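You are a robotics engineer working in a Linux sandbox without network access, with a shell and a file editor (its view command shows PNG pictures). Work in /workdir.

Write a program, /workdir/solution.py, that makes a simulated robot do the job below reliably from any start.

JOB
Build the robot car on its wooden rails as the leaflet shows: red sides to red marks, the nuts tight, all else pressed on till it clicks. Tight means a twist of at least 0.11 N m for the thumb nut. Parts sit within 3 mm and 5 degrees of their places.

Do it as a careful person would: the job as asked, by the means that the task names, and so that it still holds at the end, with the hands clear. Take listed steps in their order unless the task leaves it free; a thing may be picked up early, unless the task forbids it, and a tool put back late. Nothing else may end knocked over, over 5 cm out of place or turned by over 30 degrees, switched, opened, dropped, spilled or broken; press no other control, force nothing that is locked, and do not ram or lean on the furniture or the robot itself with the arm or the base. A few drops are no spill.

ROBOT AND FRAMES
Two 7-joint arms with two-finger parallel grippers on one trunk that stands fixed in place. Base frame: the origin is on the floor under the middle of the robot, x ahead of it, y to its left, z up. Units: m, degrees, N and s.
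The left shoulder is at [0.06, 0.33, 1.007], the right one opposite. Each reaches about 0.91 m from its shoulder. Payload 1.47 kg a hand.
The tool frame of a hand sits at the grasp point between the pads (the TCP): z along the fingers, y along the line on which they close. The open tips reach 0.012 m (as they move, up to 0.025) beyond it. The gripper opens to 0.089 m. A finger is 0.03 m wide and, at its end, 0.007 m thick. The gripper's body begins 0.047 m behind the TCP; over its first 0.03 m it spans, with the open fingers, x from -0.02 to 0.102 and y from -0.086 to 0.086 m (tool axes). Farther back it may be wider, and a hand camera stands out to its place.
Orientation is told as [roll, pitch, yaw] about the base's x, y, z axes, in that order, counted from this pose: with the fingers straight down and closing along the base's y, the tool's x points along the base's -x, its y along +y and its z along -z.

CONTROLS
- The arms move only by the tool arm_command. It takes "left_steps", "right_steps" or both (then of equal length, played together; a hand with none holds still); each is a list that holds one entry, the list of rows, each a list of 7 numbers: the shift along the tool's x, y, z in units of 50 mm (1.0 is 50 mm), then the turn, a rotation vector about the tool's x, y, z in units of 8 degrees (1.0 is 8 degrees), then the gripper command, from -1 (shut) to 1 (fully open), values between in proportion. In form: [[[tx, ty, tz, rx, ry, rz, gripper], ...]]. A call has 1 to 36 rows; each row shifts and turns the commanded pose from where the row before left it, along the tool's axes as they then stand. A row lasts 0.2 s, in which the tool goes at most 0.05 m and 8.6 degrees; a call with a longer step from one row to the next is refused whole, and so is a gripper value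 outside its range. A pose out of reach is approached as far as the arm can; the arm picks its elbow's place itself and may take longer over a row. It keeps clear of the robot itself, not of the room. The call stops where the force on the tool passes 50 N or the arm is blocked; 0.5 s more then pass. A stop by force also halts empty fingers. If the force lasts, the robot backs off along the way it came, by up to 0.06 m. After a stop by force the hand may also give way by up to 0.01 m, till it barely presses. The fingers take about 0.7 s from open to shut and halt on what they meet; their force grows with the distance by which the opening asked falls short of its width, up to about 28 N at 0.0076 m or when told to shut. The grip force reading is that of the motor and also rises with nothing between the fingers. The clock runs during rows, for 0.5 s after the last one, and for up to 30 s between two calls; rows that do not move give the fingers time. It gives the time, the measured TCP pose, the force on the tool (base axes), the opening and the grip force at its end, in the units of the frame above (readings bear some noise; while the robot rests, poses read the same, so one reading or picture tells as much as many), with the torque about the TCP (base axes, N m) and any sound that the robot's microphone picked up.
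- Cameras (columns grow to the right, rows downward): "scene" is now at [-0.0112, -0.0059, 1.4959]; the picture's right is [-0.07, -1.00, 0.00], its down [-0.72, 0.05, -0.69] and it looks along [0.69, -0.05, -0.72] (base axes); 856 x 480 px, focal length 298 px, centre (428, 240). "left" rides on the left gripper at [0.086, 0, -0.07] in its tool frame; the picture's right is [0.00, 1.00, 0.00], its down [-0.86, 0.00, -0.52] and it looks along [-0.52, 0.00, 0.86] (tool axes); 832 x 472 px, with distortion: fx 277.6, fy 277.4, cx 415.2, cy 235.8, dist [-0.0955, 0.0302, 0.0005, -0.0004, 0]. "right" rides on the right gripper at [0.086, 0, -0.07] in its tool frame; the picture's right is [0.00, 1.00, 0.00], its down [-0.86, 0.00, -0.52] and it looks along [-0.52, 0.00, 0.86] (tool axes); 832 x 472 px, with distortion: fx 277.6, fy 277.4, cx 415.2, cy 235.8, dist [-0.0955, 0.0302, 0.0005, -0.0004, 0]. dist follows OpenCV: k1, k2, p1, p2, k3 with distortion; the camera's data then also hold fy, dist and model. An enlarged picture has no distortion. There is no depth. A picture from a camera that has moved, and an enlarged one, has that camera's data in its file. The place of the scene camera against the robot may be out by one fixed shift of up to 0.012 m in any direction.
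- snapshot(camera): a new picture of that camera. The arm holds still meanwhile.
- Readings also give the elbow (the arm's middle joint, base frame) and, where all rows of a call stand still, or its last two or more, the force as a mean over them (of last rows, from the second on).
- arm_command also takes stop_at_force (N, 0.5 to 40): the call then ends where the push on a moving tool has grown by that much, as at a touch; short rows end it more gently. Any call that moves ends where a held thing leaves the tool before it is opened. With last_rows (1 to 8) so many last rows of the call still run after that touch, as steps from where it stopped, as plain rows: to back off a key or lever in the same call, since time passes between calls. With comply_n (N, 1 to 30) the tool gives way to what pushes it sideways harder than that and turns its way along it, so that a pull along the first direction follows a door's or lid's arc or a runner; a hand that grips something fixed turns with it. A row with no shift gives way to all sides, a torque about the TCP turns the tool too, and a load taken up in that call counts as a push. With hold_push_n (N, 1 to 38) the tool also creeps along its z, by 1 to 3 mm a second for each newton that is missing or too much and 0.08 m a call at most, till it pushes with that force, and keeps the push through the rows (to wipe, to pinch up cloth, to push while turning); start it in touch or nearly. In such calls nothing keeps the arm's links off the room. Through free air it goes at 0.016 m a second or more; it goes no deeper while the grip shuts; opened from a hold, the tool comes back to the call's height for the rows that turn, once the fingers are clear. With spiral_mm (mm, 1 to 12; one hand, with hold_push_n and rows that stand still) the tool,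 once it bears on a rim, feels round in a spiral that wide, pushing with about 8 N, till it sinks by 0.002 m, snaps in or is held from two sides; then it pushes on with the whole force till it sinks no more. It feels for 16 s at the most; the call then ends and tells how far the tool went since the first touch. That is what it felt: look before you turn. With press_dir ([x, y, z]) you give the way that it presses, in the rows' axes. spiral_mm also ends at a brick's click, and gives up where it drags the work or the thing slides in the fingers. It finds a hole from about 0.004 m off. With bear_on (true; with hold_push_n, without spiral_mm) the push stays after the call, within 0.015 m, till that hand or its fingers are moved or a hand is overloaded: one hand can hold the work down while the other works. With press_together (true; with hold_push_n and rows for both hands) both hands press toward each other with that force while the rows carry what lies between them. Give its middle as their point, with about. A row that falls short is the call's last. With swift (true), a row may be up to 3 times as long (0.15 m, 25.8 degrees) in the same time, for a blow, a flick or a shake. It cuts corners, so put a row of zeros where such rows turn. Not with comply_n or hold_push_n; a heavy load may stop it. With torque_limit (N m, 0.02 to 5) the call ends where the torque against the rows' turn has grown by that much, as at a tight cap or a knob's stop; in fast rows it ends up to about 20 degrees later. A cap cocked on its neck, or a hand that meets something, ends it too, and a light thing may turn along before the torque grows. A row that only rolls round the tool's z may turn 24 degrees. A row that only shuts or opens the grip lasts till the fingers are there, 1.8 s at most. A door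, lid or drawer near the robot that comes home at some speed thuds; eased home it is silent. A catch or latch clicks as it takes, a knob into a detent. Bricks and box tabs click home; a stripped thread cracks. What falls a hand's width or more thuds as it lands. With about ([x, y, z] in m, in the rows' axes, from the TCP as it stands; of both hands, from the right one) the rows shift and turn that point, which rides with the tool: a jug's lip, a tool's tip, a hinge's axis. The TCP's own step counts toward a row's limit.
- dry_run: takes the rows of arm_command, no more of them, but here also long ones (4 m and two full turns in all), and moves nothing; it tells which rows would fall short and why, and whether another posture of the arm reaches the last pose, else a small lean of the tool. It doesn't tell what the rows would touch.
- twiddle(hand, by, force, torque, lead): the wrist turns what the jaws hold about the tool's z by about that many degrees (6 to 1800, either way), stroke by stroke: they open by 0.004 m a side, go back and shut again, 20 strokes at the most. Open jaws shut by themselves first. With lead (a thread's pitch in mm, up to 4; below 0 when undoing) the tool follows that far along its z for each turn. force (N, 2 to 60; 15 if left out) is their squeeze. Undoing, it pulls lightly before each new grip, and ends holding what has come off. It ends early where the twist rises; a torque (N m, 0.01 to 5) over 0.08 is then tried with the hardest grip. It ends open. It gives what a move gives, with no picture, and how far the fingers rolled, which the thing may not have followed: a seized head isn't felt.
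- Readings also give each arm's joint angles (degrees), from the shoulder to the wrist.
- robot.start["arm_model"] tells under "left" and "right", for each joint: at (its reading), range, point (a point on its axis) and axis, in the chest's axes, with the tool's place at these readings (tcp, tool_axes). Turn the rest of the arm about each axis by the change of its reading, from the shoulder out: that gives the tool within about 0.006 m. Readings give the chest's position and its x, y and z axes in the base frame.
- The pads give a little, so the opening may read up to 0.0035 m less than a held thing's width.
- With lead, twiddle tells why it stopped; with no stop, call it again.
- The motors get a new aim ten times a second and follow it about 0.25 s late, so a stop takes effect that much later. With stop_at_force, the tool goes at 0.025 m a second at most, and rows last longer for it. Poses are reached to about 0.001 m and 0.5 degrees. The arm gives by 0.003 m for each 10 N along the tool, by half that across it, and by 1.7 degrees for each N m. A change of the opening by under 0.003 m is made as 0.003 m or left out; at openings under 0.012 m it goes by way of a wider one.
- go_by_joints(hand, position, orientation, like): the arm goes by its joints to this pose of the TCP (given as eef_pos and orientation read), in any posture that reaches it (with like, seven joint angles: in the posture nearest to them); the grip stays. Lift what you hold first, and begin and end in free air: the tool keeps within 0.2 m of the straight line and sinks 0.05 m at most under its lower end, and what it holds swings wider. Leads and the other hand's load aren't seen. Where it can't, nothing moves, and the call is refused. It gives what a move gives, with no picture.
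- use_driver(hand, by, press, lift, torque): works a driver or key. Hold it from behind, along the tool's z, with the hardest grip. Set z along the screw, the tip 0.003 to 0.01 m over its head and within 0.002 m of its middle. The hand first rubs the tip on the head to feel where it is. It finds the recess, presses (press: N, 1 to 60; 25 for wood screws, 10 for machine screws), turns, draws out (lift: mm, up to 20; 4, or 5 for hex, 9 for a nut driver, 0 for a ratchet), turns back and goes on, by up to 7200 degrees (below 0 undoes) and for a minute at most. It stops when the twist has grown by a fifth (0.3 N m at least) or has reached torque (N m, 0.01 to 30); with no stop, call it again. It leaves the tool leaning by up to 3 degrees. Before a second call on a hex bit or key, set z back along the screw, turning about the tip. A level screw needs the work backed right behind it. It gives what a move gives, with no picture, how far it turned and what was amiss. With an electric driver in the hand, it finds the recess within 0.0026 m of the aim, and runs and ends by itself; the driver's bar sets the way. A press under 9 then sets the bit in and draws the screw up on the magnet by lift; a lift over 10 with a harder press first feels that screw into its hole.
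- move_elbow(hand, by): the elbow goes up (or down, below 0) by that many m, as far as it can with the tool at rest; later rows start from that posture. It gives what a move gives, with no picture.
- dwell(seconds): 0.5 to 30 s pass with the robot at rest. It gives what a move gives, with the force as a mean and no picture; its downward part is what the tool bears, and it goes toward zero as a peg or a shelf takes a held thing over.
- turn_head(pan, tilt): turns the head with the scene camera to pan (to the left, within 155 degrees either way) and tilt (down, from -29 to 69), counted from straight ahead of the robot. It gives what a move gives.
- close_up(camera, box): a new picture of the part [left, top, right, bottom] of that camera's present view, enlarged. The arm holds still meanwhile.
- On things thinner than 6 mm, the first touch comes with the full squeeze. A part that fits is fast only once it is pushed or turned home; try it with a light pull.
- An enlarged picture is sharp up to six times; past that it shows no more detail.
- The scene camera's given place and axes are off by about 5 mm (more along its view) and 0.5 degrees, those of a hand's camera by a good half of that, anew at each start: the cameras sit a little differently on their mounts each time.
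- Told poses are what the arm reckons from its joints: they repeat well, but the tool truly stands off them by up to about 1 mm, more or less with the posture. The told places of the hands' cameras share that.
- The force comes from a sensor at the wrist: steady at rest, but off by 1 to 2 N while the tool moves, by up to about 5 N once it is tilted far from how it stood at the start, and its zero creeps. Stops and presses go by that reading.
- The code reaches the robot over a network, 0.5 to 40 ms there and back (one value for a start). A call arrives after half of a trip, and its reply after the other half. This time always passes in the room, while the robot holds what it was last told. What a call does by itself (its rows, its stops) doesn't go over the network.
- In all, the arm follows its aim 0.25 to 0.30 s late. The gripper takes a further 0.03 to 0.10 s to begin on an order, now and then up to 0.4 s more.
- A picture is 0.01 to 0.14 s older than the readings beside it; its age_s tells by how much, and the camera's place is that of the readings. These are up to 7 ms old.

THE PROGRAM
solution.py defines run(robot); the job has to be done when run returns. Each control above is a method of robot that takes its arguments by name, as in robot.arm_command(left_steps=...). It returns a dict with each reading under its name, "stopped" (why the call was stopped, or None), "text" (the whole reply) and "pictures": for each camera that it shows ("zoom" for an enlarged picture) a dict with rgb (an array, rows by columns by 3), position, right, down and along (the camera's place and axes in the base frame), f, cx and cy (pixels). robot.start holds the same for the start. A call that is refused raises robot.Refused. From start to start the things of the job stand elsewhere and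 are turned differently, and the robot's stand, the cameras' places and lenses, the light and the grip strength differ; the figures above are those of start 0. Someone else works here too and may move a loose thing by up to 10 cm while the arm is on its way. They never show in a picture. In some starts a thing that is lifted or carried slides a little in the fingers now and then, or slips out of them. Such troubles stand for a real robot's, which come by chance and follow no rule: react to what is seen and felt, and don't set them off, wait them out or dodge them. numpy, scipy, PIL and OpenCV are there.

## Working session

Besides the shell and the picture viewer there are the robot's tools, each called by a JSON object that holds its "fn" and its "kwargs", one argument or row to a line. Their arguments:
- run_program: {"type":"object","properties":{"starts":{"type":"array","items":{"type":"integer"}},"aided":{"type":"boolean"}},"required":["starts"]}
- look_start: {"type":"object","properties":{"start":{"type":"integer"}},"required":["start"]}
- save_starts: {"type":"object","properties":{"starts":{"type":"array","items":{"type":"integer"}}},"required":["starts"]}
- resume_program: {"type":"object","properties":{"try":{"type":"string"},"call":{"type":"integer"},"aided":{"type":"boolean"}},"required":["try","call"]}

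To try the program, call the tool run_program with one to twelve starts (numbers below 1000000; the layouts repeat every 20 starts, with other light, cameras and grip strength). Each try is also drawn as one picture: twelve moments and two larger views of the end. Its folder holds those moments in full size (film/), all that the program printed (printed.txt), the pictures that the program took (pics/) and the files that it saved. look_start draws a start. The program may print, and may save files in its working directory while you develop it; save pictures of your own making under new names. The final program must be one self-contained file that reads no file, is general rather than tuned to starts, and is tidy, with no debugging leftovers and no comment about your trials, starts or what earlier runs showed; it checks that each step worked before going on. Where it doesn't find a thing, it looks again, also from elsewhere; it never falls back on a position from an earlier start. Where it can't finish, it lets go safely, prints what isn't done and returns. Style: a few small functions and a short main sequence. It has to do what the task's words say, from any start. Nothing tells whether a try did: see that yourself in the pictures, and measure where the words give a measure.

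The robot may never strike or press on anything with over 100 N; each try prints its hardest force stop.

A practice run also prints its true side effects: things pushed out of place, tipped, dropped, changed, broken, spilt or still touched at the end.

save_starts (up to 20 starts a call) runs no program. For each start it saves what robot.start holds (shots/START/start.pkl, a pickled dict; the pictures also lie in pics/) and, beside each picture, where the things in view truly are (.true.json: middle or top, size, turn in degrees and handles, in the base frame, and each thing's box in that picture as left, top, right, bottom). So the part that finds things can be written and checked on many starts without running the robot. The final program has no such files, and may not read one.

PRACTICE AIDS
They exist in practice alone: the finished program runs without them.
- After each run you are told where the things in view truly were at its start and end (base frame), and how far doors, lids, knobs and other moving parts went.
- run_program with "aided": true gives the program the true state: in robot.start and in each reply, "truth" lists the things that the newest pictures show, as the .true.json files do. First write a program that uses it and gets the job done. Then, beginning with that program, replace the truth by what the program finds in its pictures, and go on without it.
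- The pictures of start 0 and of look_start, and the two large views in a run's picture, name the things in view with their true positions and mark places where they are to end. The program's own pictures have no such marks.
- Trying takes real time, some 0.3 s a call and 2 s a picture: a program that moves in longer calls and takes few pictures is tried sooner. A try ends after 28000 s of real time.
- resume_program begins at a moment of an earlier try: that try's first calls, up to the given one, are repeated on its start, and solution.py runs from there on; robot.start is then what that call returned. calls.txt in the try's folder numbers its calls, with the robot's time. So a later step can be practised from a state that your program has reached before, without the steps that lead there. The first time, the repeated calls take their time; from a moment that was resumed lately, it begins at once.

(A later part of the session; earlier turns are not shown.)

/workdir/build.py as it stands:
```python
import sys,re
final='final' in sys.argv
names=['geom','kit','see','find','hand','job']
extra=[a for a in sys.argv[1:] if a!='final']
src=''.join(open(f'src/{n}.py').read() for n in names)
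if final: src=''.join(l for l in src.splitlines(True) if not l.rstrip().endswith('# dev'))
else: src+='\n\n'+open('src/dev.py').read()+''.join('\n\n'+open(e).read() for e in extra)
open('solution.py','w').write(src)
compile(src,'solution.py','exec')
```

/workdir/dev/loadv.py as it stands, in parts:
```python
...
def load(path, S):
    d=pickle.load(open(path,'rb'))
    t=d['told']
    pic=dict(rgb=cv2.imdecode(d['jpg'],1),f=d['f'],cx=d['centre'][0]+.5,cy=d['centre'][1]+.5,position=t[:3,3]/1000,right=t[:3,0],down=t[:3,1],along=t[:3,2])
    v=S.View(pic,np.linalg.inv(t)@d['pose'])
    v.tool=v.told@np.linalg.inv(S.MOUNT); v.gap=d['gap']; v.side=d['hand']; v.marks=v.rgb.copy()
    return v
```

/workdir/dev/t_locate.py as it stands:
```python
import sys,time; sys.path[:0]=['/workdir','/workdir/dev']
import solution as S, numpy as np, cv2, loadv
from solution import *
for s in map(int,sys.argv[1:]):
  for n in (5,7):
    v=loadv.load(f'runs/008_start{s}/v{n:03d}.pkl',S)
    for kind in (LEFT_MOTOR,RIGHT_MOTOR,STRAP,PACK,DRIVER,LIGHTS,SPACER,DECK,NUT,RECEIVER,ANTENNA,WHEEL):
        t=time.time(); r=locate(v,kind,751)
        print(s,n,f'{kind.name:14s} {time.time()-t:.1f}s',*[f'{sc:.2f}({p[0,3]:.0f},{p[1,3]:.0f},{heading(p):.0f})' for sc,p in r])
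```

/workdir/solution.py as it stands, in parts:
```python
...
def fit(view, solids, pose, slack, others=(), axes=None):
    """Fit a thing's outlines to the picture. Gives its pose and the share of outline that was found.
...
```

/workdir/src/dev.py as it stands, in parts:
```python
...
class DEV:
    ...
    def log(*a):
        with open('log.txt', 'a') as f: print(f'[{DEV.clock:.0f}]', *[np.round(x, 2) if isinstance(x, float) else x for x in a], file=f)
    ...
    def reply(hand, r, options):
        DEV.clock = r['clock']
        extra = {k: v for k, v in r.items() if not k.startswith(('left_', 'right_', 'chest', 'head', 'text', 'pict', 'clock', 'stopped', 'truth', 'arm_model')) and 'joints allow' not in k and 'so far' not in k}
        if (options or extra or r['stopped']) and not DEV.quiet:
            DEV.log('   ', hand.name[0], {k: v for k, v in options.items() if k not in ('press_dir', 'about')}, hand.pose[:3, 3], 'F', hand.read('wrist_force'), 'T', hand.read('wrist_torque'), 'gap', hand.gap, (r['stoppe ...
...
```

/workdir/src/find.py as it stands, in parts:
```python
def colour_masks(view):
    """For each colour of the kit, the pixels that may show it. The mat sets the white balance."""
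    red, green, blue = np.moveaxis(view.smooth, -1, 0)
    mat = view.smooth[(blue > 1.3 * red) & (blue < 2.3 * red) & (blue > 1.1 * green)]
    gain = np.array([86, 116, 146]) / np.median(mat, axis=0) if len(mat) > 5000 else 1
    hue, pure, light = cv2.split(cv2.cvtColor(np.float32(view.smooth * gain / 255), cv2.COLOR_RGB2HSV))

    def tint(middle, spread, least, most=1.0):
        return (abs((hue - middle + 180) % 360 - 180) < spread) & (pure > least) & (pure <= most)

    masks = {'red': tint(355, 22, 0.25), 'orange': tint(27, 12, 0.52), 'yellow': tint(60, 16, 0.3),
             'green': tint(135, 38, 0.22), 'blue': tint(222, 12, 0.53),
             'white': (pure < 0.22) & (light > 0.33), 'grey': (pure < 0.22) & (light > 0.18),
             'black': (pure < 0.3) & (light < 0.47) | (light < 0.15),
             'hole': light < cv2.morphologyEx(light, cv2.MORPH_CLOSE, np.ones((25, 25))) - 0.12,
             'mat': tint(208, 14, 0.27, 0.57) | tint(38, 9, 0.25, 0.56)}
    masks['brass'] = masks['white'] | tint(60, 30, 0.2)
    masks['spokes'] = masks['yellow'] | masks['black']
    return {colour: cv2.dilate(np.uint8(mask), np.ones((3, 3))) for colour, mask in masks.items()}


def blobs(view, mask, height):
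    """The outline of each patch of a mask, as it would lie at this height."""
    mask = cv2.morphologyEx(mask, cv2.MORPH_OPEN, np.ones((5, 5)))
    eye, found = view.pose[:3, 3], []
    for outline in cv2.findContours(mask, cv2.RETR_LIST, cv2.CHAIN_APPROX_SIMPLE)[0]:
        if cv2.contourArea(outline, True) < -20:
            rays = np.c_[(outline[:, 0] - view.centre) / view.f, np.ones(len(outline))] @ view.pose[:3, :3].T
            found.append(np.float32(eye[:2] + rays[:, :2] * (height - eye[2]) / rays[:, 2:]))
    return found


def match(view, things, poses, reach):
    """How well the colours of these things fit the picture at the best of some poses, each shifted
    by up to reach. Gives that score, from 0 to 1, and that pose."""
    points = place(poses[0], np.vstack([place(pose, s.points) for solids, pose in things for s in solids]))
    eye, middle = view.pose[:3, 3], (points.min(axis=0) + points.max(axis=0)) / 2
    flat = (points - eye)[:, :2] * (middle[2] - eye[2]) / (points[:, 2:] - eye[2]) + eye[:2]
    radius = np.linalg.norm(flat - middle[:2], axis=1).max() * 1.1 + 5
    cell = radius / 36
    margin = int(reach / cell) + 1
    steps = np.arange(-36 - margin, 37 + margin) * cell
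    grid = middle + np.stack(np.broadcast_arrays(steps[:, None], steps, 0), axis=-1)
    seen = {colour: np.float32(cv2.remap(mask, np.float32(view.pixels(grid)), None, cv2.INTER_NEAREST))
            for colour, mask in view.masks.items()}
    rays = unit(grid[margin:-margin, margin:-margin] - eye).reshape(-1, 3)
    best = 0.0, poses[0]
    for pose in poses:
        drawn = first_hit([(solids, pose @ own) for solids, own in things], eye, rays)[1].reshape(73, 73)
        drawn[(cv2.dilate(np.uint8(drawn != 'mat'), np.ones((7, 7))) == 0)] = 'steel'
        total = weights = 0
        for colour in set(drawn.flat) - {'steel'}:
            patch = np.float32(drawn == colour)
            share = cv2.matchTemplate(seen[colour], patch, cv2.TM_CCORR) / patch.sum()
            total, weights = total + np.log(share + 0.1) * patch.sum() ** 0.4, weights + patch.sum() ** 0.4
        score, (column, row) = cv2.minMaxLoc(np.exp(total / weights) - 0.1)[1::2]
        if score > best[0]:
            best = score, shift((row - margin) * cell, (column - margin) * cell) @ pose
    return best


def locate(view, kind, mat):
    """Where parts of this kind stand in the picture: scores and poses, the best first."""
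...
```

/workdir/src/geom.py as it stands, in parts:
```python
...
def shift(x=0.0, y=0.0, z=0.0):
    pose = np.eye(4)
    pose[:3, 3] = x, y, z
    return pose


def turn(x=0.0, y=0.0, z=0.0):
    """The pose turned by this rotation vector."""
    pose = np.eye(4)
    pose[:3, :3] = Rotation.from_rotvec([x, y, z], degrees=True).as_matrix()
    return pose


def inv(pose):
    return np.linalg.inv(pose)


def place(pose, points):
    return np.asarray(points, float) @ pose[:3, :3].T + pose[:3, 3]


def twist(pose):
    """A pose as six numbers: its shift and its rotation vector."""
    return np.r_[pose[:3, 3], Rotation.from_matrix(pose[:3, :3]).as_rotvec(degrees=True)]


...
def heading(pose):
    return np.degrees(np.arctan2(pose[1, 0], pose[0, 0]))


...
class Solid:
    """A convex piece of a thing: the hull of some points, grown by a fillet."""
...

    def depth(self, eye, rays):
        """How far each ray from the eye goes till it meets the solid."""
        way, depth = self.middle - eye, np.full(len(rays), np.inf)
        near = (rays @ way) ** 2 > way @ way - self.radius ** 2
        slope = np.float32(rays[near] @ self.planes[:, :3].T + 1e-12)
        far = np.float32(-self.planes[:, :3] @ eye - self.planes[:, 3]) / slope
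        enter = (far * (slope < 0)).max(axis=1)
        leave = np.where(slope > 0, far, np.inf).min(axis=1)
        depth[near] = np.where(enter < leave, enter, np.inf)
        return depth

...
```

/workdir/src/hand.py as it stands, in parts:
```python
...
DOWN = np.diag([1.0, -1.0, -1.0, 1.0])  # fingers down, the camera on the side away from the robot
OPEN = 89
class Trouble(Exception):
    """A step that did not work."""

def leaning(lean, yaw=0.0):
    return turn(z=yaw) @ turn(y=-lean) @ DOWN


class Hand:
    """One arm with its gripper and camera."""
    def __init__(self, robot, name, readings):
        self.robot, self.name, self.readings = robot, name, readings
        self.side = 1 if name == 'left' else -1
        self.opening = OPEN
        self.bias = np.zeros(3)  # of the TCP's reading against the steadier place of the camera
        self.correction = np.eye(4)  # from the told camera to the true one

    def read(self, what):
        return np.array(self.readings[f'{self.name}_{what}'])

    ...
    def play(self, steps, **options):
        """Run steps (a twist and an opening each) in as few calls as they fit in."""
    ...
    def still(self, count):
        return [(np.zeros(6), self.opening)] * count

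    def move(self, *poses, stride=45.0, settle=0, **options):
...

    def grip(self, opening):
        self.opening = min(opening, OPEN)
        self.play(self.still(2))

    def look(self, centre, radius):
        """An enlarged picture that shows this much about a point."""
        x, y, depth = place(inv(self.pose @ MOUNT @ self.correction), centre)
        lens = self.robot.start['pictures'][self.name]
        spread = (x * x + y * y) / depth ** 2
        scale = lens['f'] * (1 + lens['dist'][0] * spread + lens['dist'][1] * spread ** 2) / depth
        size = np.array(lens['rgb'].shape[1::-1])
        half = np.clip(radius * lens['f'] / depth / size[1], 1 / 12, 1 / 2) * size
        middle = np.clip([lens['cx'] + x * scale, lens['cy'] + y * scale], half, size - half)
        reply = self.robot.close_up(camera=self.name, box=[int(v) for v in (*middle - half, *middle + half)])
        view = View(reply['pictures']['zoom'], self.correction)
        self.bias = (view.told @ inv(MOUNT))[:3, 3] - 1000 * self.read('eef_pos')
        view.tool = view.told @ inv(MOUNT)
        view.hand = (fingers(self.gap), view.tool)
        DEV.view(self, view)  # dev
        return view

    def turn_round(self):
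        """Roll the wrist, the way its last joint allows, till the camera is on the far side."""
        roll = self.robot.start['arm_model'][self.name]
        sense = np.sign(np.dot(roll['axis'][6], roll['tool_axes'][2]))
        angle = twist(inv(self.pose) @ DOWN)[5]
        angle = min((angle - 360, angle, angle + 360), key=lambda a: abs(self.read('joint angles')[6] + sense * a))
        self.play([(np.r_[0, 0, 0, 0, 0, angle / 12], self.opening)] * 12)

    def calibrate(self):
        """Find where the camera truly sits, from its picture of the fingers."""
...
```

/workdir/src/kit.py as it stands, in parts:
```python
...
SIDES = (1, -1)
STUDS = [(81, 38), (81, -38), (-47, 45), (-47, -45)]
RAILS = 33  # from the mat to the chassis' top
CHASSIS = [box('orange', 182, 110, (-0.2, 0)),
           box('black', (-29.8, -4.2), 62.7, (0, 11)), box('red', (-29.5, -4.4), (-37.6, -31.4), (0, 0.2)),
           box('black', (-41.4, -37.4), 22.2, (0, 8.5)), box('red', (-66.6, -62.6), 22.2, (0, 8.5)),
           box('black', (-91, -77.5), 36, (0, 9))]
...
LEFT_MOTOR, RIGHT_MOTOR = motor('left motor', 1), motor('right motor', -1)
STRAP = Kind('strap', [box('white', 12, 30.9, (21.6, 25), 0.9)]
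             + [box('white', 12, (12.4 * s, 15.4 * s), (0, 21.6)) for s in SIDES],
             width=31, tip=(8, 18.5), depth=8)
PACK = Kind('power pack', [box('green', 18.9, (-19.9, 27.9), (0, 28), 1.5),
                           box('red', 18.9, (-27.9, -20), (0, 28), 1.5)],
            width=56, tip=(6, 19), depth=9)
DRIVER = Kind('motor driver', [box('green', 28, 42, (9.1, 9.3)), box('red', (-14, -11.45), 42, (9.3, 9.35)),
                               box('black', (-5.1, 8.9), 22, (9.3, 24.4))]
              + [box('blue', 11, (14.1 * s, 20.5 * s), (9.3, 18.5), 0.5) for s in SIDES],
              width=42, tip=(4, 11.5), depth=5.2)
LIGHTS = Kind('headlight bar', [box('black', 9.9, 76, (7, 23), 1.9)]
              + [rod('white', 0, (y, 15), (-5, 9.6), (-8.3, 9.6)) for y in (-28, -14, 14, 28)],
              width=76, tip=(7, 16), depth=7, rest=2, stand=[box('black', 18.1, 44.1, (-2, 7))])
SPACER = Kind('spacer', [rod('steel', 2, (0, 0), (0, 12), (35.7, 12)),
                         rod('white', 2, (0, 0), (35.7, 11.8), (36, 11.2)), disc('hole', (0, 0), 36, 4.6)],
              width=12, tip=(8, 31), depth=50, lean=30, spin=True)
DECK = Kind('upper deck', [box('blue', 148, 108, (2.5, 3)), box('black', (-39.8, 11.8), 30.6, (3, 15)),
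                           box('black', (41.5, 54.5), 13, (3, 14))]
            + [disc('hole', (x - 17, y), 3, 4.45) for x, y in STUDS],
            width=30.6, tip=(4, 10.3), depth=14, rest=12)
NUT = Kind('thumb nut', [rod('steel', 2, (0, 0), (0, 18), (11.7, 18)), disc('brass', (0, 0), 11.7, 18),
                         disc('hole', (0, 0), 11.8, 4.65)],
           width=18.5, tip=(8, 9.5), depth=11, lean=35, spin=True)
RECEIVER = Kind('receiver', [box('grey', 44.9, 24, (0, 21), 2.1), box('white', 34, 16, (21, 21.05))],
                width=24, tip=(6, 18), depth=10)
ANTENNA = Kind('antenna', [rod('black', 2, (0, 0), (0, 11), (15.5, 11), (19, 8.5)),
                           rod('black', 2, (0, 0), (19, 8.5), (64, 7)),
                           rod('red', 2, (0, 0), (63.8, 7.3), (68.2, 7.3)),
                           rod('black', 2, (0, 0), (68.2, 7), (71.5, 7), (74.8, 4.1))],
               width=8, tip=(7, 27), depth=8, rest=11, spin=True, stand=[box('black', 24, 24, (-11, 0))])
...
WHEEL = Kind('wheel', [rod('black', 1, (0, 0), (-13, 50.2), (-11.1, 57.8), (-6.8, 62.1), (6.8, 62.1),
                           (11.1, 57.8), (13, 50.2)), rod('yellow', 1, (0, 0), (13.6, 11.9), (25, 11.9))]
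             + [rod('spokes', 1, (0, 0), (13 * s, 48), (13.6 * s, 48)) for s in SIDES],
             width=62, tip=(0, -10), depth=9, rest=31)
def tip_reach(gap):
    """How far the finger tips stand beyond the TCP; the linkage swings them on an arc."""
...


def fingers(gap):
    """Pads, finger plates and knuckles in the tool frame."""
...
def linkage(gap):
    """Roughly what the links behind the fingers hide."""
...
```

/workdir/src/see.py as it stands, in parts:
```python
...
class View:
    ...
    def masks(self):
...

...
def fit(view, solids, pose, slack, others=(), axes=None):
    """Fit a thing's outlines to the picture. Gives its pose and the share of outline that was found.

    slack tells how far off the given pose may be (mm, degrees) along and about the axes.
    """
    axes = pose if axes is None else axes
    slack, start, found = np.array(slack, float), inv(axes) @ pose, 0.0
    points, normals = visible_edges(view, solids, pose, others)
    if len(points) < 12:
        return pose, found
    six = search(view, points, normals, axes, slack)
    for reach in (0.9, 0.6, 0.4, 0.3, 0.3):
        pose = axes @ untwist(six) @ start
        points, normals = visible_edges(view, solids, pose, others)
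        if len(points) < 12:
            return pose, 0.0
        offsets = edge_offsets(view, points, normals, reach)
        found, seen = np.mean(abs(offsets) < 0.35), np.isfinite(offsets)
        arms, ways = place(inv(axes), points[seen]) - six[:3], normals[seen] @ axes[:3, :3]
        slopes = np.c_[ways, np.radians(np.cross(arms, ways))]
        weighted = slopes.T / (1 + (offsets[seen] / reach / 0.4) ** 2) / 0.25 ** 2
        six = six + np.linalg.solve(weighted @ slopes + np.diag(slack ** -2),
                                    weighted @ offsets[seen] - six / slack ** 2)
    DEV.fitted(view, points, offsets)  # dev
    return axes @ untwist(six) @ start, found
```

View /tmp/m.png

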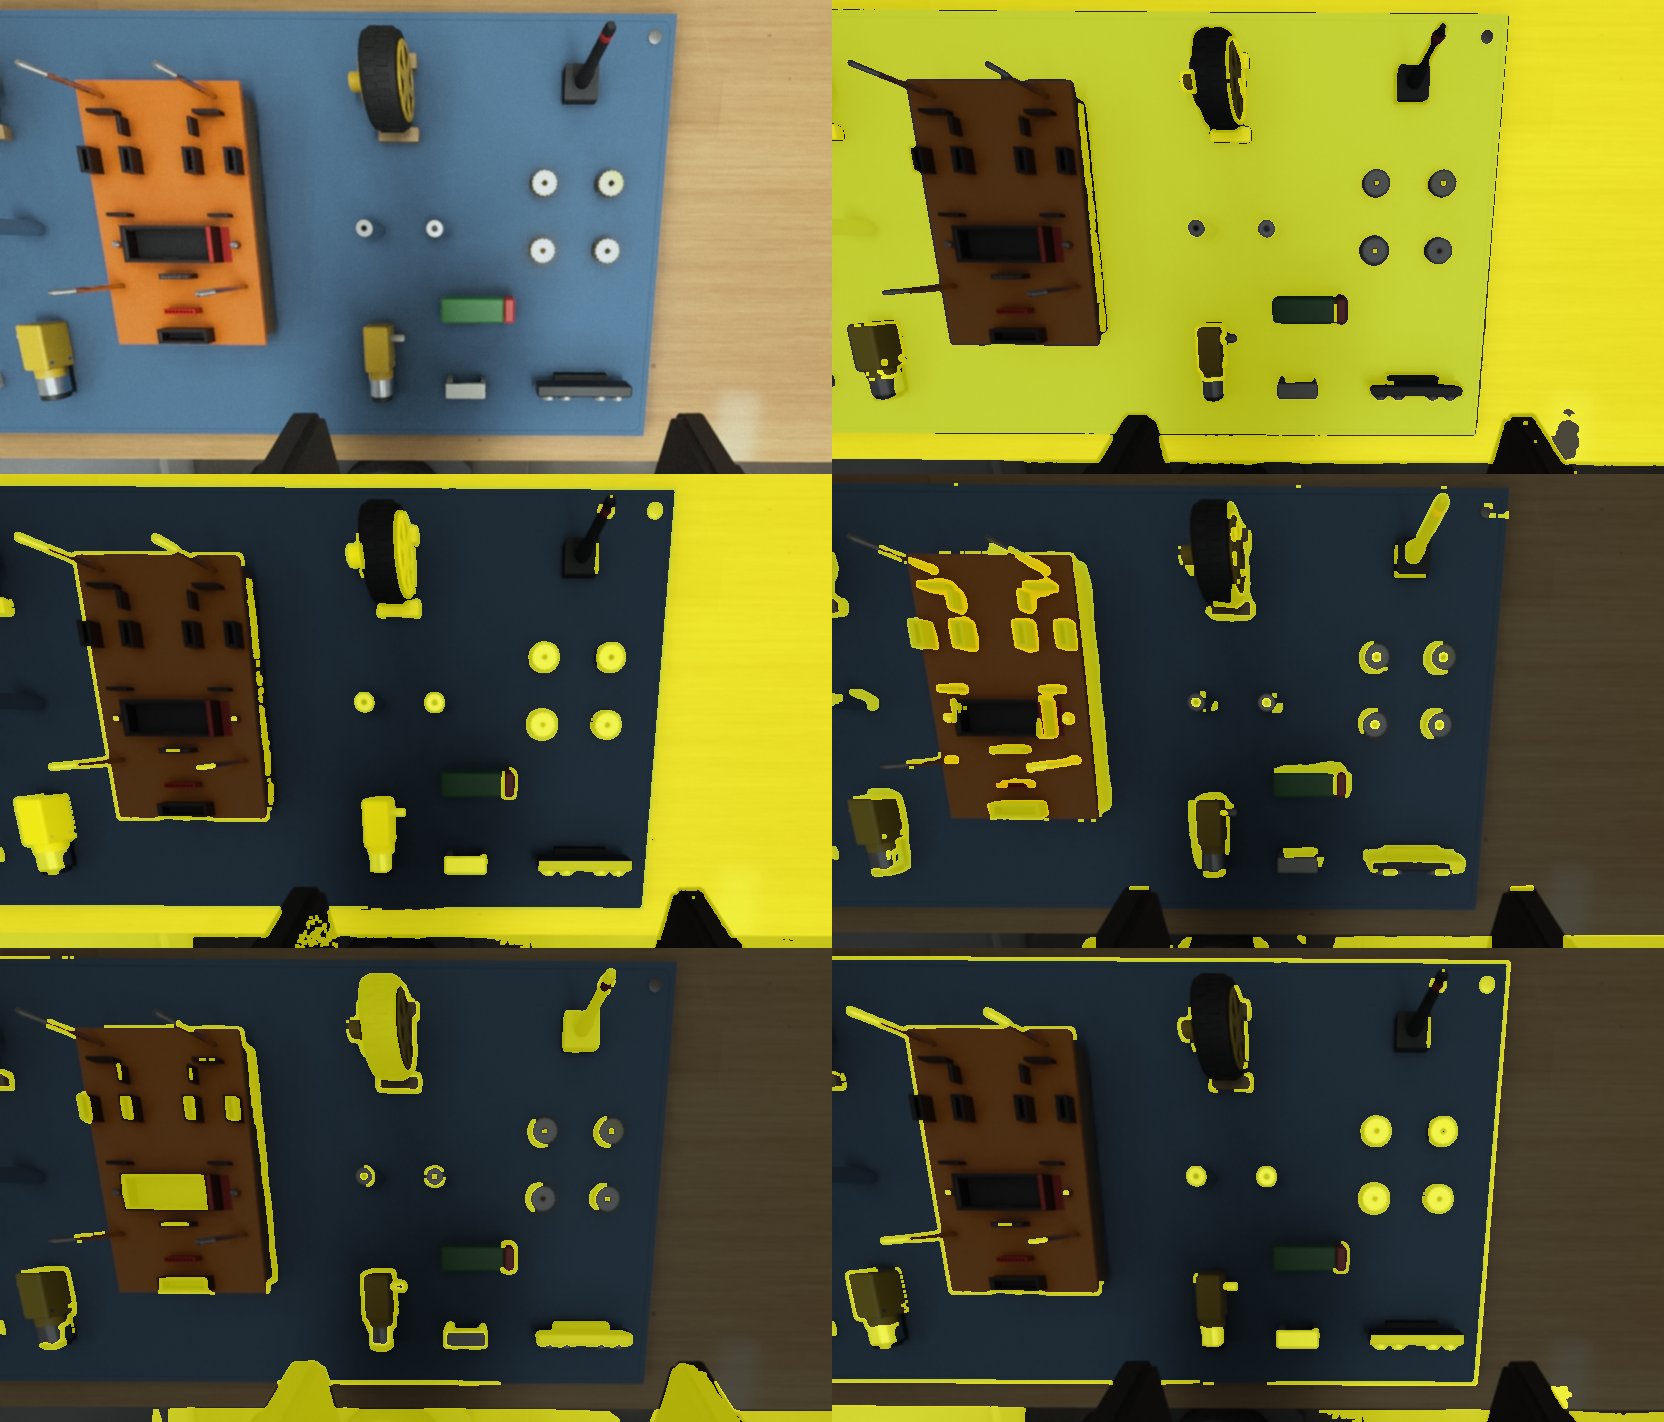

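```bash
cd /workdir; python3 - <<'E'
k=open('src/find.py').read()
k=k.replace("return {colour: cv2.dilate(np.uint8(mask), np.ones((3, 3))) for colour, mask in masks.items()}",
"""return {colour: np.uint8(mask) if colour in ('white', 'grey', 'brass', 'black')
            else cv2.dilate(np.uint8(mask), np.ones((3, 3))) for colour, mask in masks.items()}""")
k=k.replace("mask = cv2.morphologyEx(mask, cv2.MORPH_OPEN, np.ones((5, 5)))","mask = cv2.morphologyEx(mask, cv2.MORPH_OPEN, np.ones((4, 4)))")
k=k.replace("drawn[(cv2.dilate(np.uint8(drawn != 'mat'), np.ones((7, 7))) == 0)] = 'steel'","drawn[cv2.distanceTransform(np.uint8(drawn == 'mat'), cv2.DIST_L2, 3) > 1 + 4 / cell] = 'steel'")
k=k.replace("'black': (pure < 0.3) & (light < 0.47) | (light < 0.15),","'black': (pure < 0.3) & (light < 0.47) | (light < 0.2),")
open('src/find.py','w').write(k)
E
python3 build.py; python3 dev/t_locate.py 1 | cut -c1-200; python3 dev/t_locate.py 4 6 | cut -c1-110
```

```text
1 5 left motor     0.8s 0.93(619,81,0) 0.64(618,-189,0)
1 5 right motor    0.7s 0.83(618,-190,0) 0.70(619,80,-2)
1 5 strap          1.5s 0.92(585,-261,-180) 0.72(689,-367,-108) 0.72(700,-320,-70) 0.71(747,-315,-27) 0.69(738,-371,-75) 0.63(712,-240,-112) 0.61(579,69,-70) 0.60(586,-197,-158)
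1 5 power pack     0.1s 0.97(649,-270,0)
1 5 motor driver   0.2s
1 5 headlight bar  2.4s 0.95(585,-357,0)
1 5 spacer         0.4s 1.00(711,-191,0) 1.00(711,-240,0) 0.80(742,-365,0) 0.79(585,61,0) 0.77(694,-365,0) 0.75(835,-389,0) 0.72(743,-319,0) 0.72(526,-318,0) 0.66(703,-313,0) 0.65(583,-195,0) 0.64(634
1 5 upper deck     0.0s
1 5 thumb nut      0.3s 0.96(746,-371,0) 0.92(695,-372,0) 0.91(745,-322,0) 0.83(711,-239,0) 0.81(711,-184,0) 0.75(782,-219,0) 0.73(695,-322,0) 0.62(778,72,0) 0.60(813,-179,0)
1 5 receiver       2.1s
1 5 antenna        0.3s 0.94(815,-346,0) 0.92(814,-346,0)
1 5 wheel          1.3s 0.83(806,-211,-2)
1 7 left motor     0.7s 0.91(619,80,2) 0.71(622,-188,-160)
1 7 right motor    0.6s 0.95(619,-189,0) 0.78(620,80,0)
1 7 strap          1.5s 0.95(586,150,-178) 0.72(607,232,-97)
1 7 power pack     0.3s
1 7 motor driver   0.5s 0.87(652,161,2) 0.86(652,160,0)
1 7 headlight bar  2.9s
1 7 spacer         0.3s 1.00(711,79,0) 1.00(712,129,0) 0.73(585,88,0) 0.70(635,102,0) 0.70(597,142,0) 0.68(584,-171,0)
1 7 upper deck     0.2s 0.97(775,236,0)
1 7 thumb nut      0.2s 0.81(712,71,0) 0.79(712,125,0) 0.73(784,106,0) 0.63(589,141,0)
1 7 receiver       1.4s 0.96(611,240,-180)
1 7 antenna        0.4s 0.69(648,159,0)
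1 7 wheel          1.3s 0.95(808,99,-180)
4 5 left motor     0.5s 0.95(620,78,0) 0.71(620,-192,0)
4 5 right motor    0.4s 0.93(619,-192,0) 0.70(620,78,0)
4 5 strap          1.3s 0.93(588,-262,-180) 0.72(748,-315,-8) 0.71(692,-368,-108) 0.71(693,-321,-95) 0.69(740,
4 5 power pack     0.1s 0.99(652,-271,0)
4 5 motor driver   0.2s
4 5 headlight bar  2.7s 0.95(588,-357,0) 0.60(805,-202,-78)
4 5 spacer         0.4s 1.00(712,-192,0) 1.00(713,-241,0) 0.79(745,-366,0) 0.79(586,56,0) 0.76(697,-366,0) 0.7
4 5 upper deck     0.0s
4 5 thumb nut      0.4s 0.97(748,-372,0) 0.92(698,-372,0) 0.92(748,-322,0) 0.82(712,-239,0) 0.80(713,-184,0) 0
4 5 receiver       2.2s
4 5 antenna        0.3s 0.95(817,-347,0) 0.95(817,-346,0)
4 5 wheel          1.5s 0.91(809,-211,-2) 0.67(545,-433,170)
4 7 left motor     0.5s 0.93(619,78,2) 0.68(619,-193,0)
4 7 right motor    0.7s 0.92(619,-192,0) 0.81(620,79,2)
4 7 strap          1.7s 0.97(587,148,-180) 0.74(599,235,-180) 0.61(588,86,-27)
4 7 power pack     0.1s
4 7 motor driver   0.3s 0.90(652,158,2)
4 7 headlight bar  3.3s 0.62(816,83,87)
4 7 spacer         0.4s 1.00(712,128,0) 1.00(712,77,0) 0.75(585,85,0) 0.71(598,140,0) 0.70(635,100,0) 0.69(584
4 7 upper deck     0.2s 0.98(775,234,0)
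4 7 thumb nut      0.2s 0.80(712,70,0) 0.79(712,124,0) 0.72(784,105,0) 0.64(590,139,0) 0.63(825,-164,0) 0.61(6
4 7 receiver       1.7s 0.95(611,239,178)
4 7 antenna        0.4s 0.70(649,157,0)
4 7 wheel          1.7s 0.93(808,97,-178) 0.75(546,331,15)
6 5 left motor     0.7s 0.93(621,80,0) 0.67(621,-189,0)
6 5 right motor    0.6s 0.87(620,-190,0) 0.70(620,80,0)
6 5 strap          1.8s 0.93(588,-260,-178) 0.71(692,-367,-105) 0.71(703,-320,-90) 0.66(743,-313,-180) 0.66(56
6 5 power pack     0.2s 0.99(652,-269,0)
6 5 motor driver   0.2s
6 5 headlight bar  3.0s 0.95(588,-355,0) 0.60(808,-199,-78)
6 5 spacer         0.4s 1.00(713,-190,0) 1.00(713,-240,0) 0.82(587,58,0) 0.77(698,-365,0) 0.76(838,-387,0) 0.7
6 5 upper deck     0.0s
6 5 thumb nut      0.4s 0.97(748,-370,0) 0.94(748,-320,0) 0.93(698,-370,0) 0.83(714,-237,0) 0.81(713,-182,0) 0
6 5 receiver       2.8s 0.69(552,-490,-160)
6 5 antenna        0.3s 0.94(818,-345,0) 0.92(818,-345,0)
6 5 wheel          1.9s 0.76(809,-211,0) 0.72(544,-436,172)
6 7 left motor     0.9s 0.92(622,79,2) 0.67(621,-192,0)
6 7 right motor    0.7s 0.89(621,-192,0) 0.83(622,81,2)
6 7 strap          1.4s 0.97(589,149,178) 0.72(608,231,-97) 0.68(540,-98,-118) 0.66(521,252,-180) 0.64(594,76,
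6 7 power pack     0.4s
6 7 motor driver   0.5s 0.93(654,159,-2) 0.92(654,160,-2)
6 7 headlight bar  2.8s 0.61(818,83,82)
6 7 spacer         0.3s 1.00(714,129,0) 1.00(714,79,0) 0.73(587,86,0) 0.72(600,141,0) 0.69(586,-172,0) 0.69(63
6 7 upper deck     0.2s 0.97(777,236,0)
6 7 thumb nut      0.2s 0.82(714,125,0) 0.82(714,71,0) 0.72(786,105,0) 0.64(592,140,0) 0.60(826,-159,0)
6 7 receiver       2.0s 0.97(614,239,-180) 0.64(526,-109,-145)
6 7 antenna        0.3s 0.68(651,158,0)
6 7 wheel          1.5s 0.95(810,99,-180)
```

```bash
cd /workdir; python3 - <<'E'
k=open('src/geom.py').read()
k=k.replace('''    def depth(self, eye''','''    def moved(self, pose):
        return Solid(place(pose, self.points), self.colour, self.fillet)

    def depth(self, eye''')
open('src/geom.py','w').write(k)
k=open('src/kit.py').read()
k=k.replace("width=42, tip=(4, 11.5), depth=5.2)","width=42, tip=(6, 8.8), depth=5.2, lean=20)")
k=k.replace("width=30.6, tip=(4, 10.3), depth=14","width=30.6, tip=(4, 10.8), depth=14")
k=k.replace("width=18.5, tip=(8, 9.5), depth=11, lean=35","width=18.5, tip=(10, 10.2), depth=11, lean=32")
open('src/kit.py','w').write(k)
k=open('src/find.py').read()
k+='''

def spot_chassis(view):
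    """Rough poses of the bare chassis: the size of its orange patch tells how far away it is."""
    eye = view.pose[:3, 3]
    mask = cv2.morphologyEx(view.masks['orange'], cv2.MORPH_OPEN, np.ones((9, 9)))
    for outline in sorted(blobs(view, mask, eye[2] - 300), key=cv2.contourArea)[-1:]:
        middle, sides, angle = cv2.minAreaRect(outline)
        scale = np.sqrt(182 * 110 / np.prod(sides))
        pose = shift(*eye + scale * np.r_[middle - eye[:2], -300])
        yield from (pose @ turn(z=angle + quarter) for quarter in (0, 90, 180, 270))
'''
open('src/find.py','w').write(k)
k=open('src/hand.py').read()
k=k.replace("""        self.opening = OPEN
        self.bias""","""        self.lens, self.model = robot.start['pictures'][name], robot.start['arm_model'][name]
        self.opening = OPEN
        self.bias""")
k=k.replace("lens = self.robot.start['pictures'][self.name]\n","lens = self.lens\n").replace("roll = self.robot.start['arm_model'][self.name]\n","roll = self.model\n")
k=k.replace("""        view.hand = (fingers(self.gap), view.tool)
""","""        view.hand = [(fingers(self.gap) + linkage(self.gap), view.tool)]
""")
k=k.replace("""    def grip(self, opening):""","""    def go(self, *poses, **options):
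        \"\"\"A move that has to reach its end.\"\"\"
        stopped = self.move(*poses, **options)['stopped']
        if stopped:
            raise Trouble(stopped)

    def press(self, way, force, rows=6, **options):
        \"\"\"Push with this force along a way in the base frame; tells whether something clicked.\"\"\"
        way = [float(v) for v in self.pose[:3, :3].T @ way]
        return clicked(self.play(self.still(rows), hold_push_n=force, press_dir=way, **options))

    def grip(self, opening):""")
k=k.replace("""def leaning(""","""def clicked(reply):
    return any(sound in str(reply.get('heard')) for sound in ('snap', 'click'))


def leaning(""")
open('src/hand.py','w').write(k)
E
cat > src/job.py <<'E'


# ---------------------------------------------------------------- the job

UP = np.array([0, 0, 1.0])
CLEAR = 95  # above the mat, a part passes over everything
DECK_SEAT = shift(17, 0, 36)
STEPS = ([(LEFT_MOTOR, shift(49.6, 35, 0)), (RIGHT_MOTOR, shift(49.6, -35, 0))]
         + [(STRAP, shift(39.1, 35 * s, 1)) for s in SIDES]
         + [(PACK, shift(-17, 0, 2)), (DRIVER, shift(-52, 0, 3.3)), (LIGHTS, shift(-84.2, 0, 2))]
         + [(SPACER, shift(x, y, 0)) for x, y in STUDS] + [(DECK, DECK_SEAT)]
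         + [(NUT, shift(x, y, 39)) for x, y in STUDS]
         + [(RECEIVER, DECK_SEAT @ shift(-14, 0, 5)), (ANTENNA, DECK_SEAT @ shift(48, 0, 5))]
         + [(WHEEL, shift(57.1, 70.5 * s, 11.2) @ turn(z=90 + 90 * s)) for s in SIDES])


def lifted(pose, height):
    return shift(z=height) @ pose


def at_height(pose, height):
    return lifted(pose, height - pose[2, 3])


def level(pose):
    return shift(*pose[:3, 3]) @ turn(z=heading(pose))


def grasp_of(kind):
    """The tool's pose in the frame of the part that it holds."""
    return shift(kind.tip[0], 0, kind.tip[1]) @ leaning(kind.lean) @ shift(z=-tip_reach(kind.width))


class Job:
    def __init__(self, robot):
        readings = dict(robot.start)
        self.hands = {1: Hand(robot, 'left', readings), -1: Hand(robot, 'right', readings)}
        self.car = None
        self.frame = list(CHASSIS)  # the solids by which the car is measured
        self.built = []  # the other solids on it

    @property
    def mat(self):
        return self.car[2, 3] - RAILS

    def add(self, kind, seat):
        (self.frame if kind is DECK else self.built).extend(solid.moved(seat) for solid in kind.solids)

    # ---- getting about

    def travel(self, hand, pose, **options):
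        """Go to a pose by way of a height that clears everything."""
        height = max(self.mat + CLEAR + 55, pose[2, 3])
        hand.go(at_height(hand.pose, max(height, hand.pose[2, 3])), at_height(pose, height), pose, **options)

    def lookout(self, hand, aside=(0, 0)):
        x, y, z = self.car[:3, 3] if self.car is not None else (700, 0, 790)
        return shift(x - 75 + aside[0], y + (250 + aside[1]) * hand.side, z + 205) @ leaning(20)

    def survey(self, hand, aside=(0, 0)):
        """A picture of this hand's side of the mat."""
        pose = self.lookout(hand, aside)
        if np.linalg.norm(twist(inv(pose) @ hand.pose)) > 8:
            hand.opening = OPEN
            hand.go(at_height(hand.pose, pose[2, 3]), pose, settle=1)
        return hand.look(pose[:3, 3] + [60, -70 * hand.side, -240], 185)

    def get_ready(self):
        for hand in self.hands.values():
            hand.go(shift(470, -100 + 260 * hand.side, 1050) @ turn(z=180) @ DOWN)
        for hand in self.hands.values():
            hand.turn_round()
            hand.go(self.lookout(hand), settle=2)
            hand.calibrate()
        self.find_car(self.hands.values())

    # ---- finding things

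    def fit_car(self, view, car, slack, others=(), axes=np.eye(4)):
        return fit(view, self.frame, car, slack, [*view.hand, (self.built, car), *others], car @ axes)

    def find_car(self, hands):
        for aside, hand in itertools.product([(0, 0), (0, -80), (-60, 40), (60, -40)], hands):
            view, things = self.survey(hand, aside), [(self.frame + self.built, np.eye(4))]
            if self.car is None:
                score, car = match(view, things, list(spot_chassis(view)) or [np.eye(4)], 10)
            else:
                score, car = match(view, things, [self.car @ turn(z=yaw) for yaw in range(-24, 25, 6)], 120)
                score, car = match(view, things, [car @ turn(z=yaw) for yaw in range(-4, 5, 2)], 15)
            car, found = self.fit_car(view, car, [3, 3, 8 if self.car is None else 0.7, 0.05, 0.05, 1.5])
            DEV.log('car', view.n, hand.name, score, twist(car), found)  # dev
            if score > 0.5 and found > 0.5:
                self.car = level(car)
                return
        raise Trouble('the car is not to be seen')

    def candidates(self, kind, side):
        """Likely places of such a part, from ever new viewpoints."""
        for aside in (0, 0), (50, -70), (-50, 60):
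            hits = []
            for hand in self.hands.values():
                for score, pose in locate(self.survey(hand, aside), kind, self.mat):
                    x, y, _ = place(inv(self.car), pose[:3, 3])
                    if score > 0.7 and y * hand.side > 0 and (abs(x) > 95 or abs(y) > 60):
                        hits.append((score + 0.05 * (hand.side == side), hand, pose))
            DEV.log('find', kind.name, *[f'{s:.2f}({p[0, 3]:.0f},{p[1, 3]:.0f},{heading(p):.0f})' for s, _, p in hits])  # dev
            yield from (hit[1:] for hit in sorted(hits, key=lambda hit: -hit[0])[:3])

    def close_look(self, hand, kind, pose, slack):
        """Measure a loose part from over it; gives its pose, or None if it isn't there."""
        view = hand.look(place(pose, kind.centre), kind.size.max() / 2 + 14)
        solids = kind.solids + kind.stand
        seen, found = fit(view, solids, pose, [slack, slack, 0.7, 0.1, 0.1, 0.01 if kind.spin else slack], view.hand)
        DEV.log(' look', view.n, twist(seen), found)  # dev
        return level(seen) if found > 0.75 else None

    def find(self, kind, side):
        """Bring a hand over such a part; gives the hand and the part's pose."""
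        for hand, pose in self.candidates(kind, side):
            self.survey(self.hands[-hand.side]) if False else None
            hand.opening = min(kind.width + 30, OPEN)
            self.travel(hand, lifted(pose @ grasp_of(kind), 70), settle=2)
            pose = self.close_look(hand, kind, pose, 3)
            if pose is not None:
                return hand, pose
            hand.go(at_height(hand.pose, self.lookout(hand)[2, 3]), self.lookout(hand))
        raise Trouble(f'no {kind.name} is to be seen')

    # ---- handling

    def pick(self, hand, kind, pose):
        """Take the part; gives its pose in the hand."""
        hand.opening = min(kind.width + 16, OPEN)
        hand.go(lifted(pose @ grasp_of(kind), 22), stride=15, settle=2)
        pose = self.close_look(hand, kind, pose, 1)
        if pose is None:
            raise Trouble(f'the {kind.name} has moved')
        hand.go(lifted(pose @ grasp_of(kind), 16), pose @ grasp_of(kind), stride=5, settle=1, stop_at_force=8)
        held = inv(hand.pose) @ pose
        hand.grip(max(0, kind.width - 12))
        DEV.log('  gripped', hand.gap, hand.read('grip_force'), hand.read('wrist_force'), twist(grasp_of(kind) @ held))  # dev
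        if abs(hand.gap - kind.width) > 3.5:
            raise Trouble(f'the {kind.name} is not in the fingers')
        hand.go(lifted(hand.pose, 16), stride=5)
        return held

    def sight(self, hand, kind, held, seat, slack):
        """Measure the held part and the car in one picture. Gives the part's pose in the hand
        and whether the car was seen."""
        view = hand.look(place(hand.pose @ held, kind.centre), max(40, kind.size[0] / 2 + 10))
        pads = view.tool @ shift(z=tip_reach(kind.width) - 5)
        pose, found = fit(view, kind.solids, view.tool @ held, np.array([0.7, 0.25, 0.7, 0.3, 1.5, 0.4]) * slack,
                          view.hand + [(self.frame + self.built, self.car)], pads)
        car, seen = self.fit_car(view, self.car, [slack, slack, 0.7, 0.1, 0.1, 0.3], [(kind.solids, pose)], seat)
        DEV.log('  sight', view.n, 'slid', twist(inv(held) @ inv(view.tool) @ pose), found, 'car', twist(car), seen, 'off', twist(inv(car @ seat) @ pose))  # dev
        if found < 0.6:
            raise Trouble(f'the {kind.name} is not seen in the fingers')
        if seen > 0.55:
            self.car = car
        return inv(view.tool) @ pose, seen > 0.55

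    def line_up(self, hand, kind, held, seat):
        """Bring the held part just over its first touch with the car; gives its pose in the hand."""
        for _ in range(3):
            over = at_height(self.car @ seat, max(self.mat + CLEAR, (self.car @ seat)[2, 3] + kind.depth + 12))
            self.travel(hand, over @ inv(held), stride=30, settle=2)
            held, seen = self.sight(hand, kind, held, seat, 2)
            for _ in range(4 * seen):
                over = self.car @ seat @ shift(z=kind.depth + 2.5)
                hand.go(over @ inv(held), stride=8, settle=2)
                held, seen = self.sight(hand, kind, held, seat, 1)
                off = twist(inv(self.car @ seat) @ hand.pose @ held)
                if not seen:
                    break
                if np.linalg.norm(off[:2]) < 0.4:
                    return held
            if seen:
                return held
            self.travel(hand, self.lookout(hand))
            self.find_car([self.hands[-hand.side]])
        raise Trouble('the car is not seen under the hand')

    def set_in(self, hand, kind, held, seat):
        goal = self.car @ seat @ inv(held)
        click = clicked(hand.move(lifted(goal, kind.depth + 1), lifted(goal, -0.5), stride=4, stop_at_force=4))
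        short = (hand.pose - goal)[2, 3]
        DEV.log('  short', (hand.pose - goal)[:3, 3])  # dev
        if kind in (LEFT_MOTOR, RIGHT_MOTOR, SPACER, DECK):
            if short > 2:
                hand.press(-UP, 10, spiral_mm=2)
            else:
                hand.press(-UP, 4)
            DEV.log('  short', (hand.pose - goal)[:3, 3])  # dev
        else:
            for force in 10, 18, 26, 34:
                if not click:
                    click = hand.press(-UP, force, **({'spiral_mm': 2} if force == 26 and (hand.pose - goal)[2, 3] > kind.depth - 2 else {}))
                    DEV.log('  short', (hand.pose - goal)[:3, 3])  # dev
        hand.grip(kind.width + 7)
        hand.go(lifted(hand.pose, 40), stride=12, settle=2)

    def check(self, hand, kind, seat):
        view = hand.look(place(self.car @ seat, kind.centre), max(45, kind.size[0] / 2 + 10))
        car, seen = self.fit_car(view, self.car, [1, 1, 0.7, 0.1, 0.1, 0.3], [(kind.solids, self.car @ seat)], seat)
        pose, found = fit(view, kind.solids, car @ seat, [0.7, 0.7, 1.5, 1, 1, 1], view.hand + [(self.frame + self.built, car)])
        DEV.log('  check', view.n, twist(inv(car @ seat) @ pose), found, 'car', twist(car), seen)  # dev

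    def do(self, kind, seat):
        for attempt in range(4):
            try:
                hand, pose = self.find(kind, np.sign(seat[1, 3]))
                held = self.pick(hand, kind, pose)
                held = self.line_up(hand, kind, held, seat)
                self.set_in(hand, kind, held, seat)
                self.check(hand, kind, seat)
                return self.add(kind, seat)
            except Trouble as trouble:
                DEV.log('TROUBLE', trouble)  # dev
                if any(hand.read('grip_force') > 8 for hand in self.hands.values()):
                    raise
                self.find_car(self.hands.values())
        raise Trouble('too many attempts')


def run(robot):
    job = Job(robot)
    job.get_ready()
    for kind, seat in STEPS:
        job.do(kind, seat)
E
cat >> src/dev.py <<'E'
    calls = 0; first = 0; last_step = 99; state = None; hook = None
    @staticmethod
    def save(job, k):
        st = dict(call=DEV.calls, car=job.car.tolist(), hands={s: dict(correction=h.correction.tolist(), opening=h.opening, bias=h.bias.tolist(), lens={a: h.lens[a] for a in ('f', 'cx', 'cy', 'dist')}, model=h.model) for s, h in job.hands.items()}, extra=getattr(job, 'dev_extra', None))
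        pickle.dump(st, open(f'state{k}.pkl', 'wb'))
        DEV.log(f'=== {k} call {DEV.calls} wall {time.time() - DEV.t0:.0f}')
class Counting:
    def __init__(self, robot):
        self.robot, self.Refused, self.start = robot, robot.Refused, dict(robot.start)
    def __getattr__(self, name):
        def call(**kw):
            DEV.calls += 1
            return getattr(self.robot, name)(**kw)
        return call
def run(robot):
    robot = Counting(robot)
    st = DEV.state
    if st:
        DEV.calls = st['call']
        robot.start['pictures'] = {n: dict(st['hands'][s]['lens'], rgb=np.zeros((472, 832, 3))) for s, n in ((1, 'left'), (-1, 'right'))}
        robot.start['arm_model'] = {n: st['hands'][s]['model'] for s, n in ((1, 'left'), (-1, 'right'))}
        if 'left_eef_pos' not in robot.start: robot.start.update({k: v for k, v in robot.dwell(seconds=0.5).items() if k != 'pictures'})
    job = Job(robot)
    if st:
        job.car = np.array(st['car'])
        for s, h in job.hands.items():
            h.correction, h.opening, h.bias = np.array(st['hands'][s]['correction']), st['hands'][s]['opening'], np.array(st['hands'][s]['bias'])
        for kind, seat in STEPS[:DEV.first]: job.add(kind, seat)
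    else:
        job.get_ready()
    if DEV.hook: return DEV.hook(job)
    try:
        for k, (kind, seat) in enumerate(STEPS):
            if DEV.first <= k:
                DEV.save(job, k)
                if k > DEV.last_step: break
                job.do(kind, seat)
    except Trouble as t:
        print('FAILED', k, kind.name, t); DEV.log('FAILED', k, kind.name, t)
E
cat > dev/go.py <<'E'
# usage: go.py LAST [rundir FIRST] [extra.py ...]  -> builds solution.py for a (resumed) dev run
import sys,pickle,subprocess
a=[x for x in sys.argv[1:] if not x.endswith('.py')]; extra=[x for x in sys.argv[1:] if x.endswith('.py')]
s=f'DEV.last_step = {a[0]}\n'
if len(a)>1:
    st=pickle.load(open(f'runs/{a[1]}/state{a[2]}.pkl','rb'))
    s+=f'from numpy import array\nDEV.first = {int(a[2].rstrip("abcdefgh"))}\nDEV.state = {st!r}\n'
    print('resume',a[1],'call',st['call'])
open('/tmp/x_go.py','w').write(s)
subprocess.run(['python3','build.py','/tmp/x_go.py',*extra])
E
python3 dev/go.py 11; cat > dev/t_car.py <<'E'
import sys,time; sys.path[:0]=['/workdir','/workdir/dev']
import solution as S, numpy as np, cv2, loadv
from solution import *
for s in range(1,5):
  for n in (5,7):
    v=loadv.load(f'runs/008_start{s}/v{n:03d}.pkl',S); t=time.time()
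    things=[(CHASSIS,np.eye(4))]
    sc,car=match(v,things,list(spot_chassis(v)),10); r=twist(car)
    car,found=fit(v,CHASSIS,car,[3,3,8,.05,.05,1.5]); t1=time.time()
    sc2,c2=match(v,things,[shift(60,-70)@car@turn(z=y+3) for y in range(-24,25,6)],120)
    sc2,c2=match(v,things,[c2@turn(z=y) for y in range(-4,5,2)],15)
    print(s,n,round(sc,2),r,twist(car),round(found,2),round(t1-t,1),round(sc2,2),twist(c2),round(time.time()-t1,1))
E
python3 dev/t_car.py
```

```text
1 5 0.75 [715.28 -63.49 791.79   0.     0.    -0.07] [716.21 -56.57 784.56   0.06   0.04  -0.32] 0.66 0.5 0.8 [716.66 -56.45 784.56   0.06   0.04   0.68] 0.1
1 7 0.82 [715.65 -49.81 790.9    0.     0.    -0.06] [716.35 -55.43 784.16  -0.01  -0.02  -0.15] 0.76 0.4 0.84 [715.74 -56.68 784.16  -0.01  -0.02  -1.15] 0.1
2 5 0.8 [715.86 -61.73 790.51   0.     0.     0.02] [716.88 -54.94 784.09   0.04   0.01   0.02] 0.78 0.4 0.84 [717.33 -54.82 784.09   0.04   0.01   1.02] 0.1
2 7 0.81 [718.17 -48.17 792.89   0.     0.    -0.26] [718.94 -53.41 786.44  -0.02  -0.03  -0.21] 0.68 0.4 0.84 [718.67 -55.04 786.44  -0.02  -0.03   0.79] 0.1
3 5 0.8 [717.39 -57.85 790.79   0.     0.     0.08] [718.43 -54.66 784.05   0.05   0.01  -0.03] 0.72 0.4 0.83 [719.14 -54.91 784.05   0.05   0.01   0.97] 0.1
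3 7 0.82 [717.92 -51.37 789.29   0.     0.     0.03] [718.03 -55.94 783.85  -0.03   0.03  -0.02] 0.72 0.4 0.82 [718.09 -54.35 783.85  -0.03   0.03  -1.02] 0.1
4 5 0.81 [716.87 -59.78 789.69   0.     0.     0.06] [717.55 -56.92 783.52   0.03  -0.03   0.08] 0.7 0.4 0.84 [718.27 -57.18 783.52   0.03  -0.03   1.08] 0.1
4 7 0.82 [716.32 -51.94 791.28   0.     0.     0.02] [717.02 -57.15 784.7   -0.03  -0.02  -0.04] 0.76 0.4 0.84 [716.73 -58.77 784.7   -0.03  -0.02   0.96] 0.1
```

```bash
cd /workdir; python3 - <<'E'
k=open('src/see.py').read()
k=k.replace("""    for reach in (0.9, 0.6, 0.4, 0.3, 0.3):
""","""    coarse = max(1, np.linalg.norm(points - view.pose[:3, 3], axis=1).mean() / view.f / 0.35)
    for reach in coarse * np.array([0.9, 0.6, 0.4, 0.3, 0.3]):
""").replace("np.mean(abs(offsets) < 0.35)","np.mean(abs(offsets) < 0.35 * coarse)")
open('src/see.py','w').write(k)
k=open('src/job.py').read()
k=k.replace("""        self.find_car(self.hands.values())

    # ---- finding""","""        self.find_car(self.hands.values())
        hand = self.hands[-1]
        self.travel(hand, self.car @ shift(-50, 0, 110) @ leaning(25), settle=2)
        view = hand.look(self.car[:3, 3], 100)
        car, found = self.fit_car(view, self.car, [2, 2, 3, 0.05, 0.05, 0.5])
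        DEV.log('car', view.n, twist(car), found)  # dev
        self.car = level(car) if found > 0.55 else self.car

    # ---- finding""").replace("            self.survey(self.hands[-hand.side]) if False else None\n","")
open('src/job.py','w').write(k)
E
python3 dev/go.py 11
```

```text
(no output)
```

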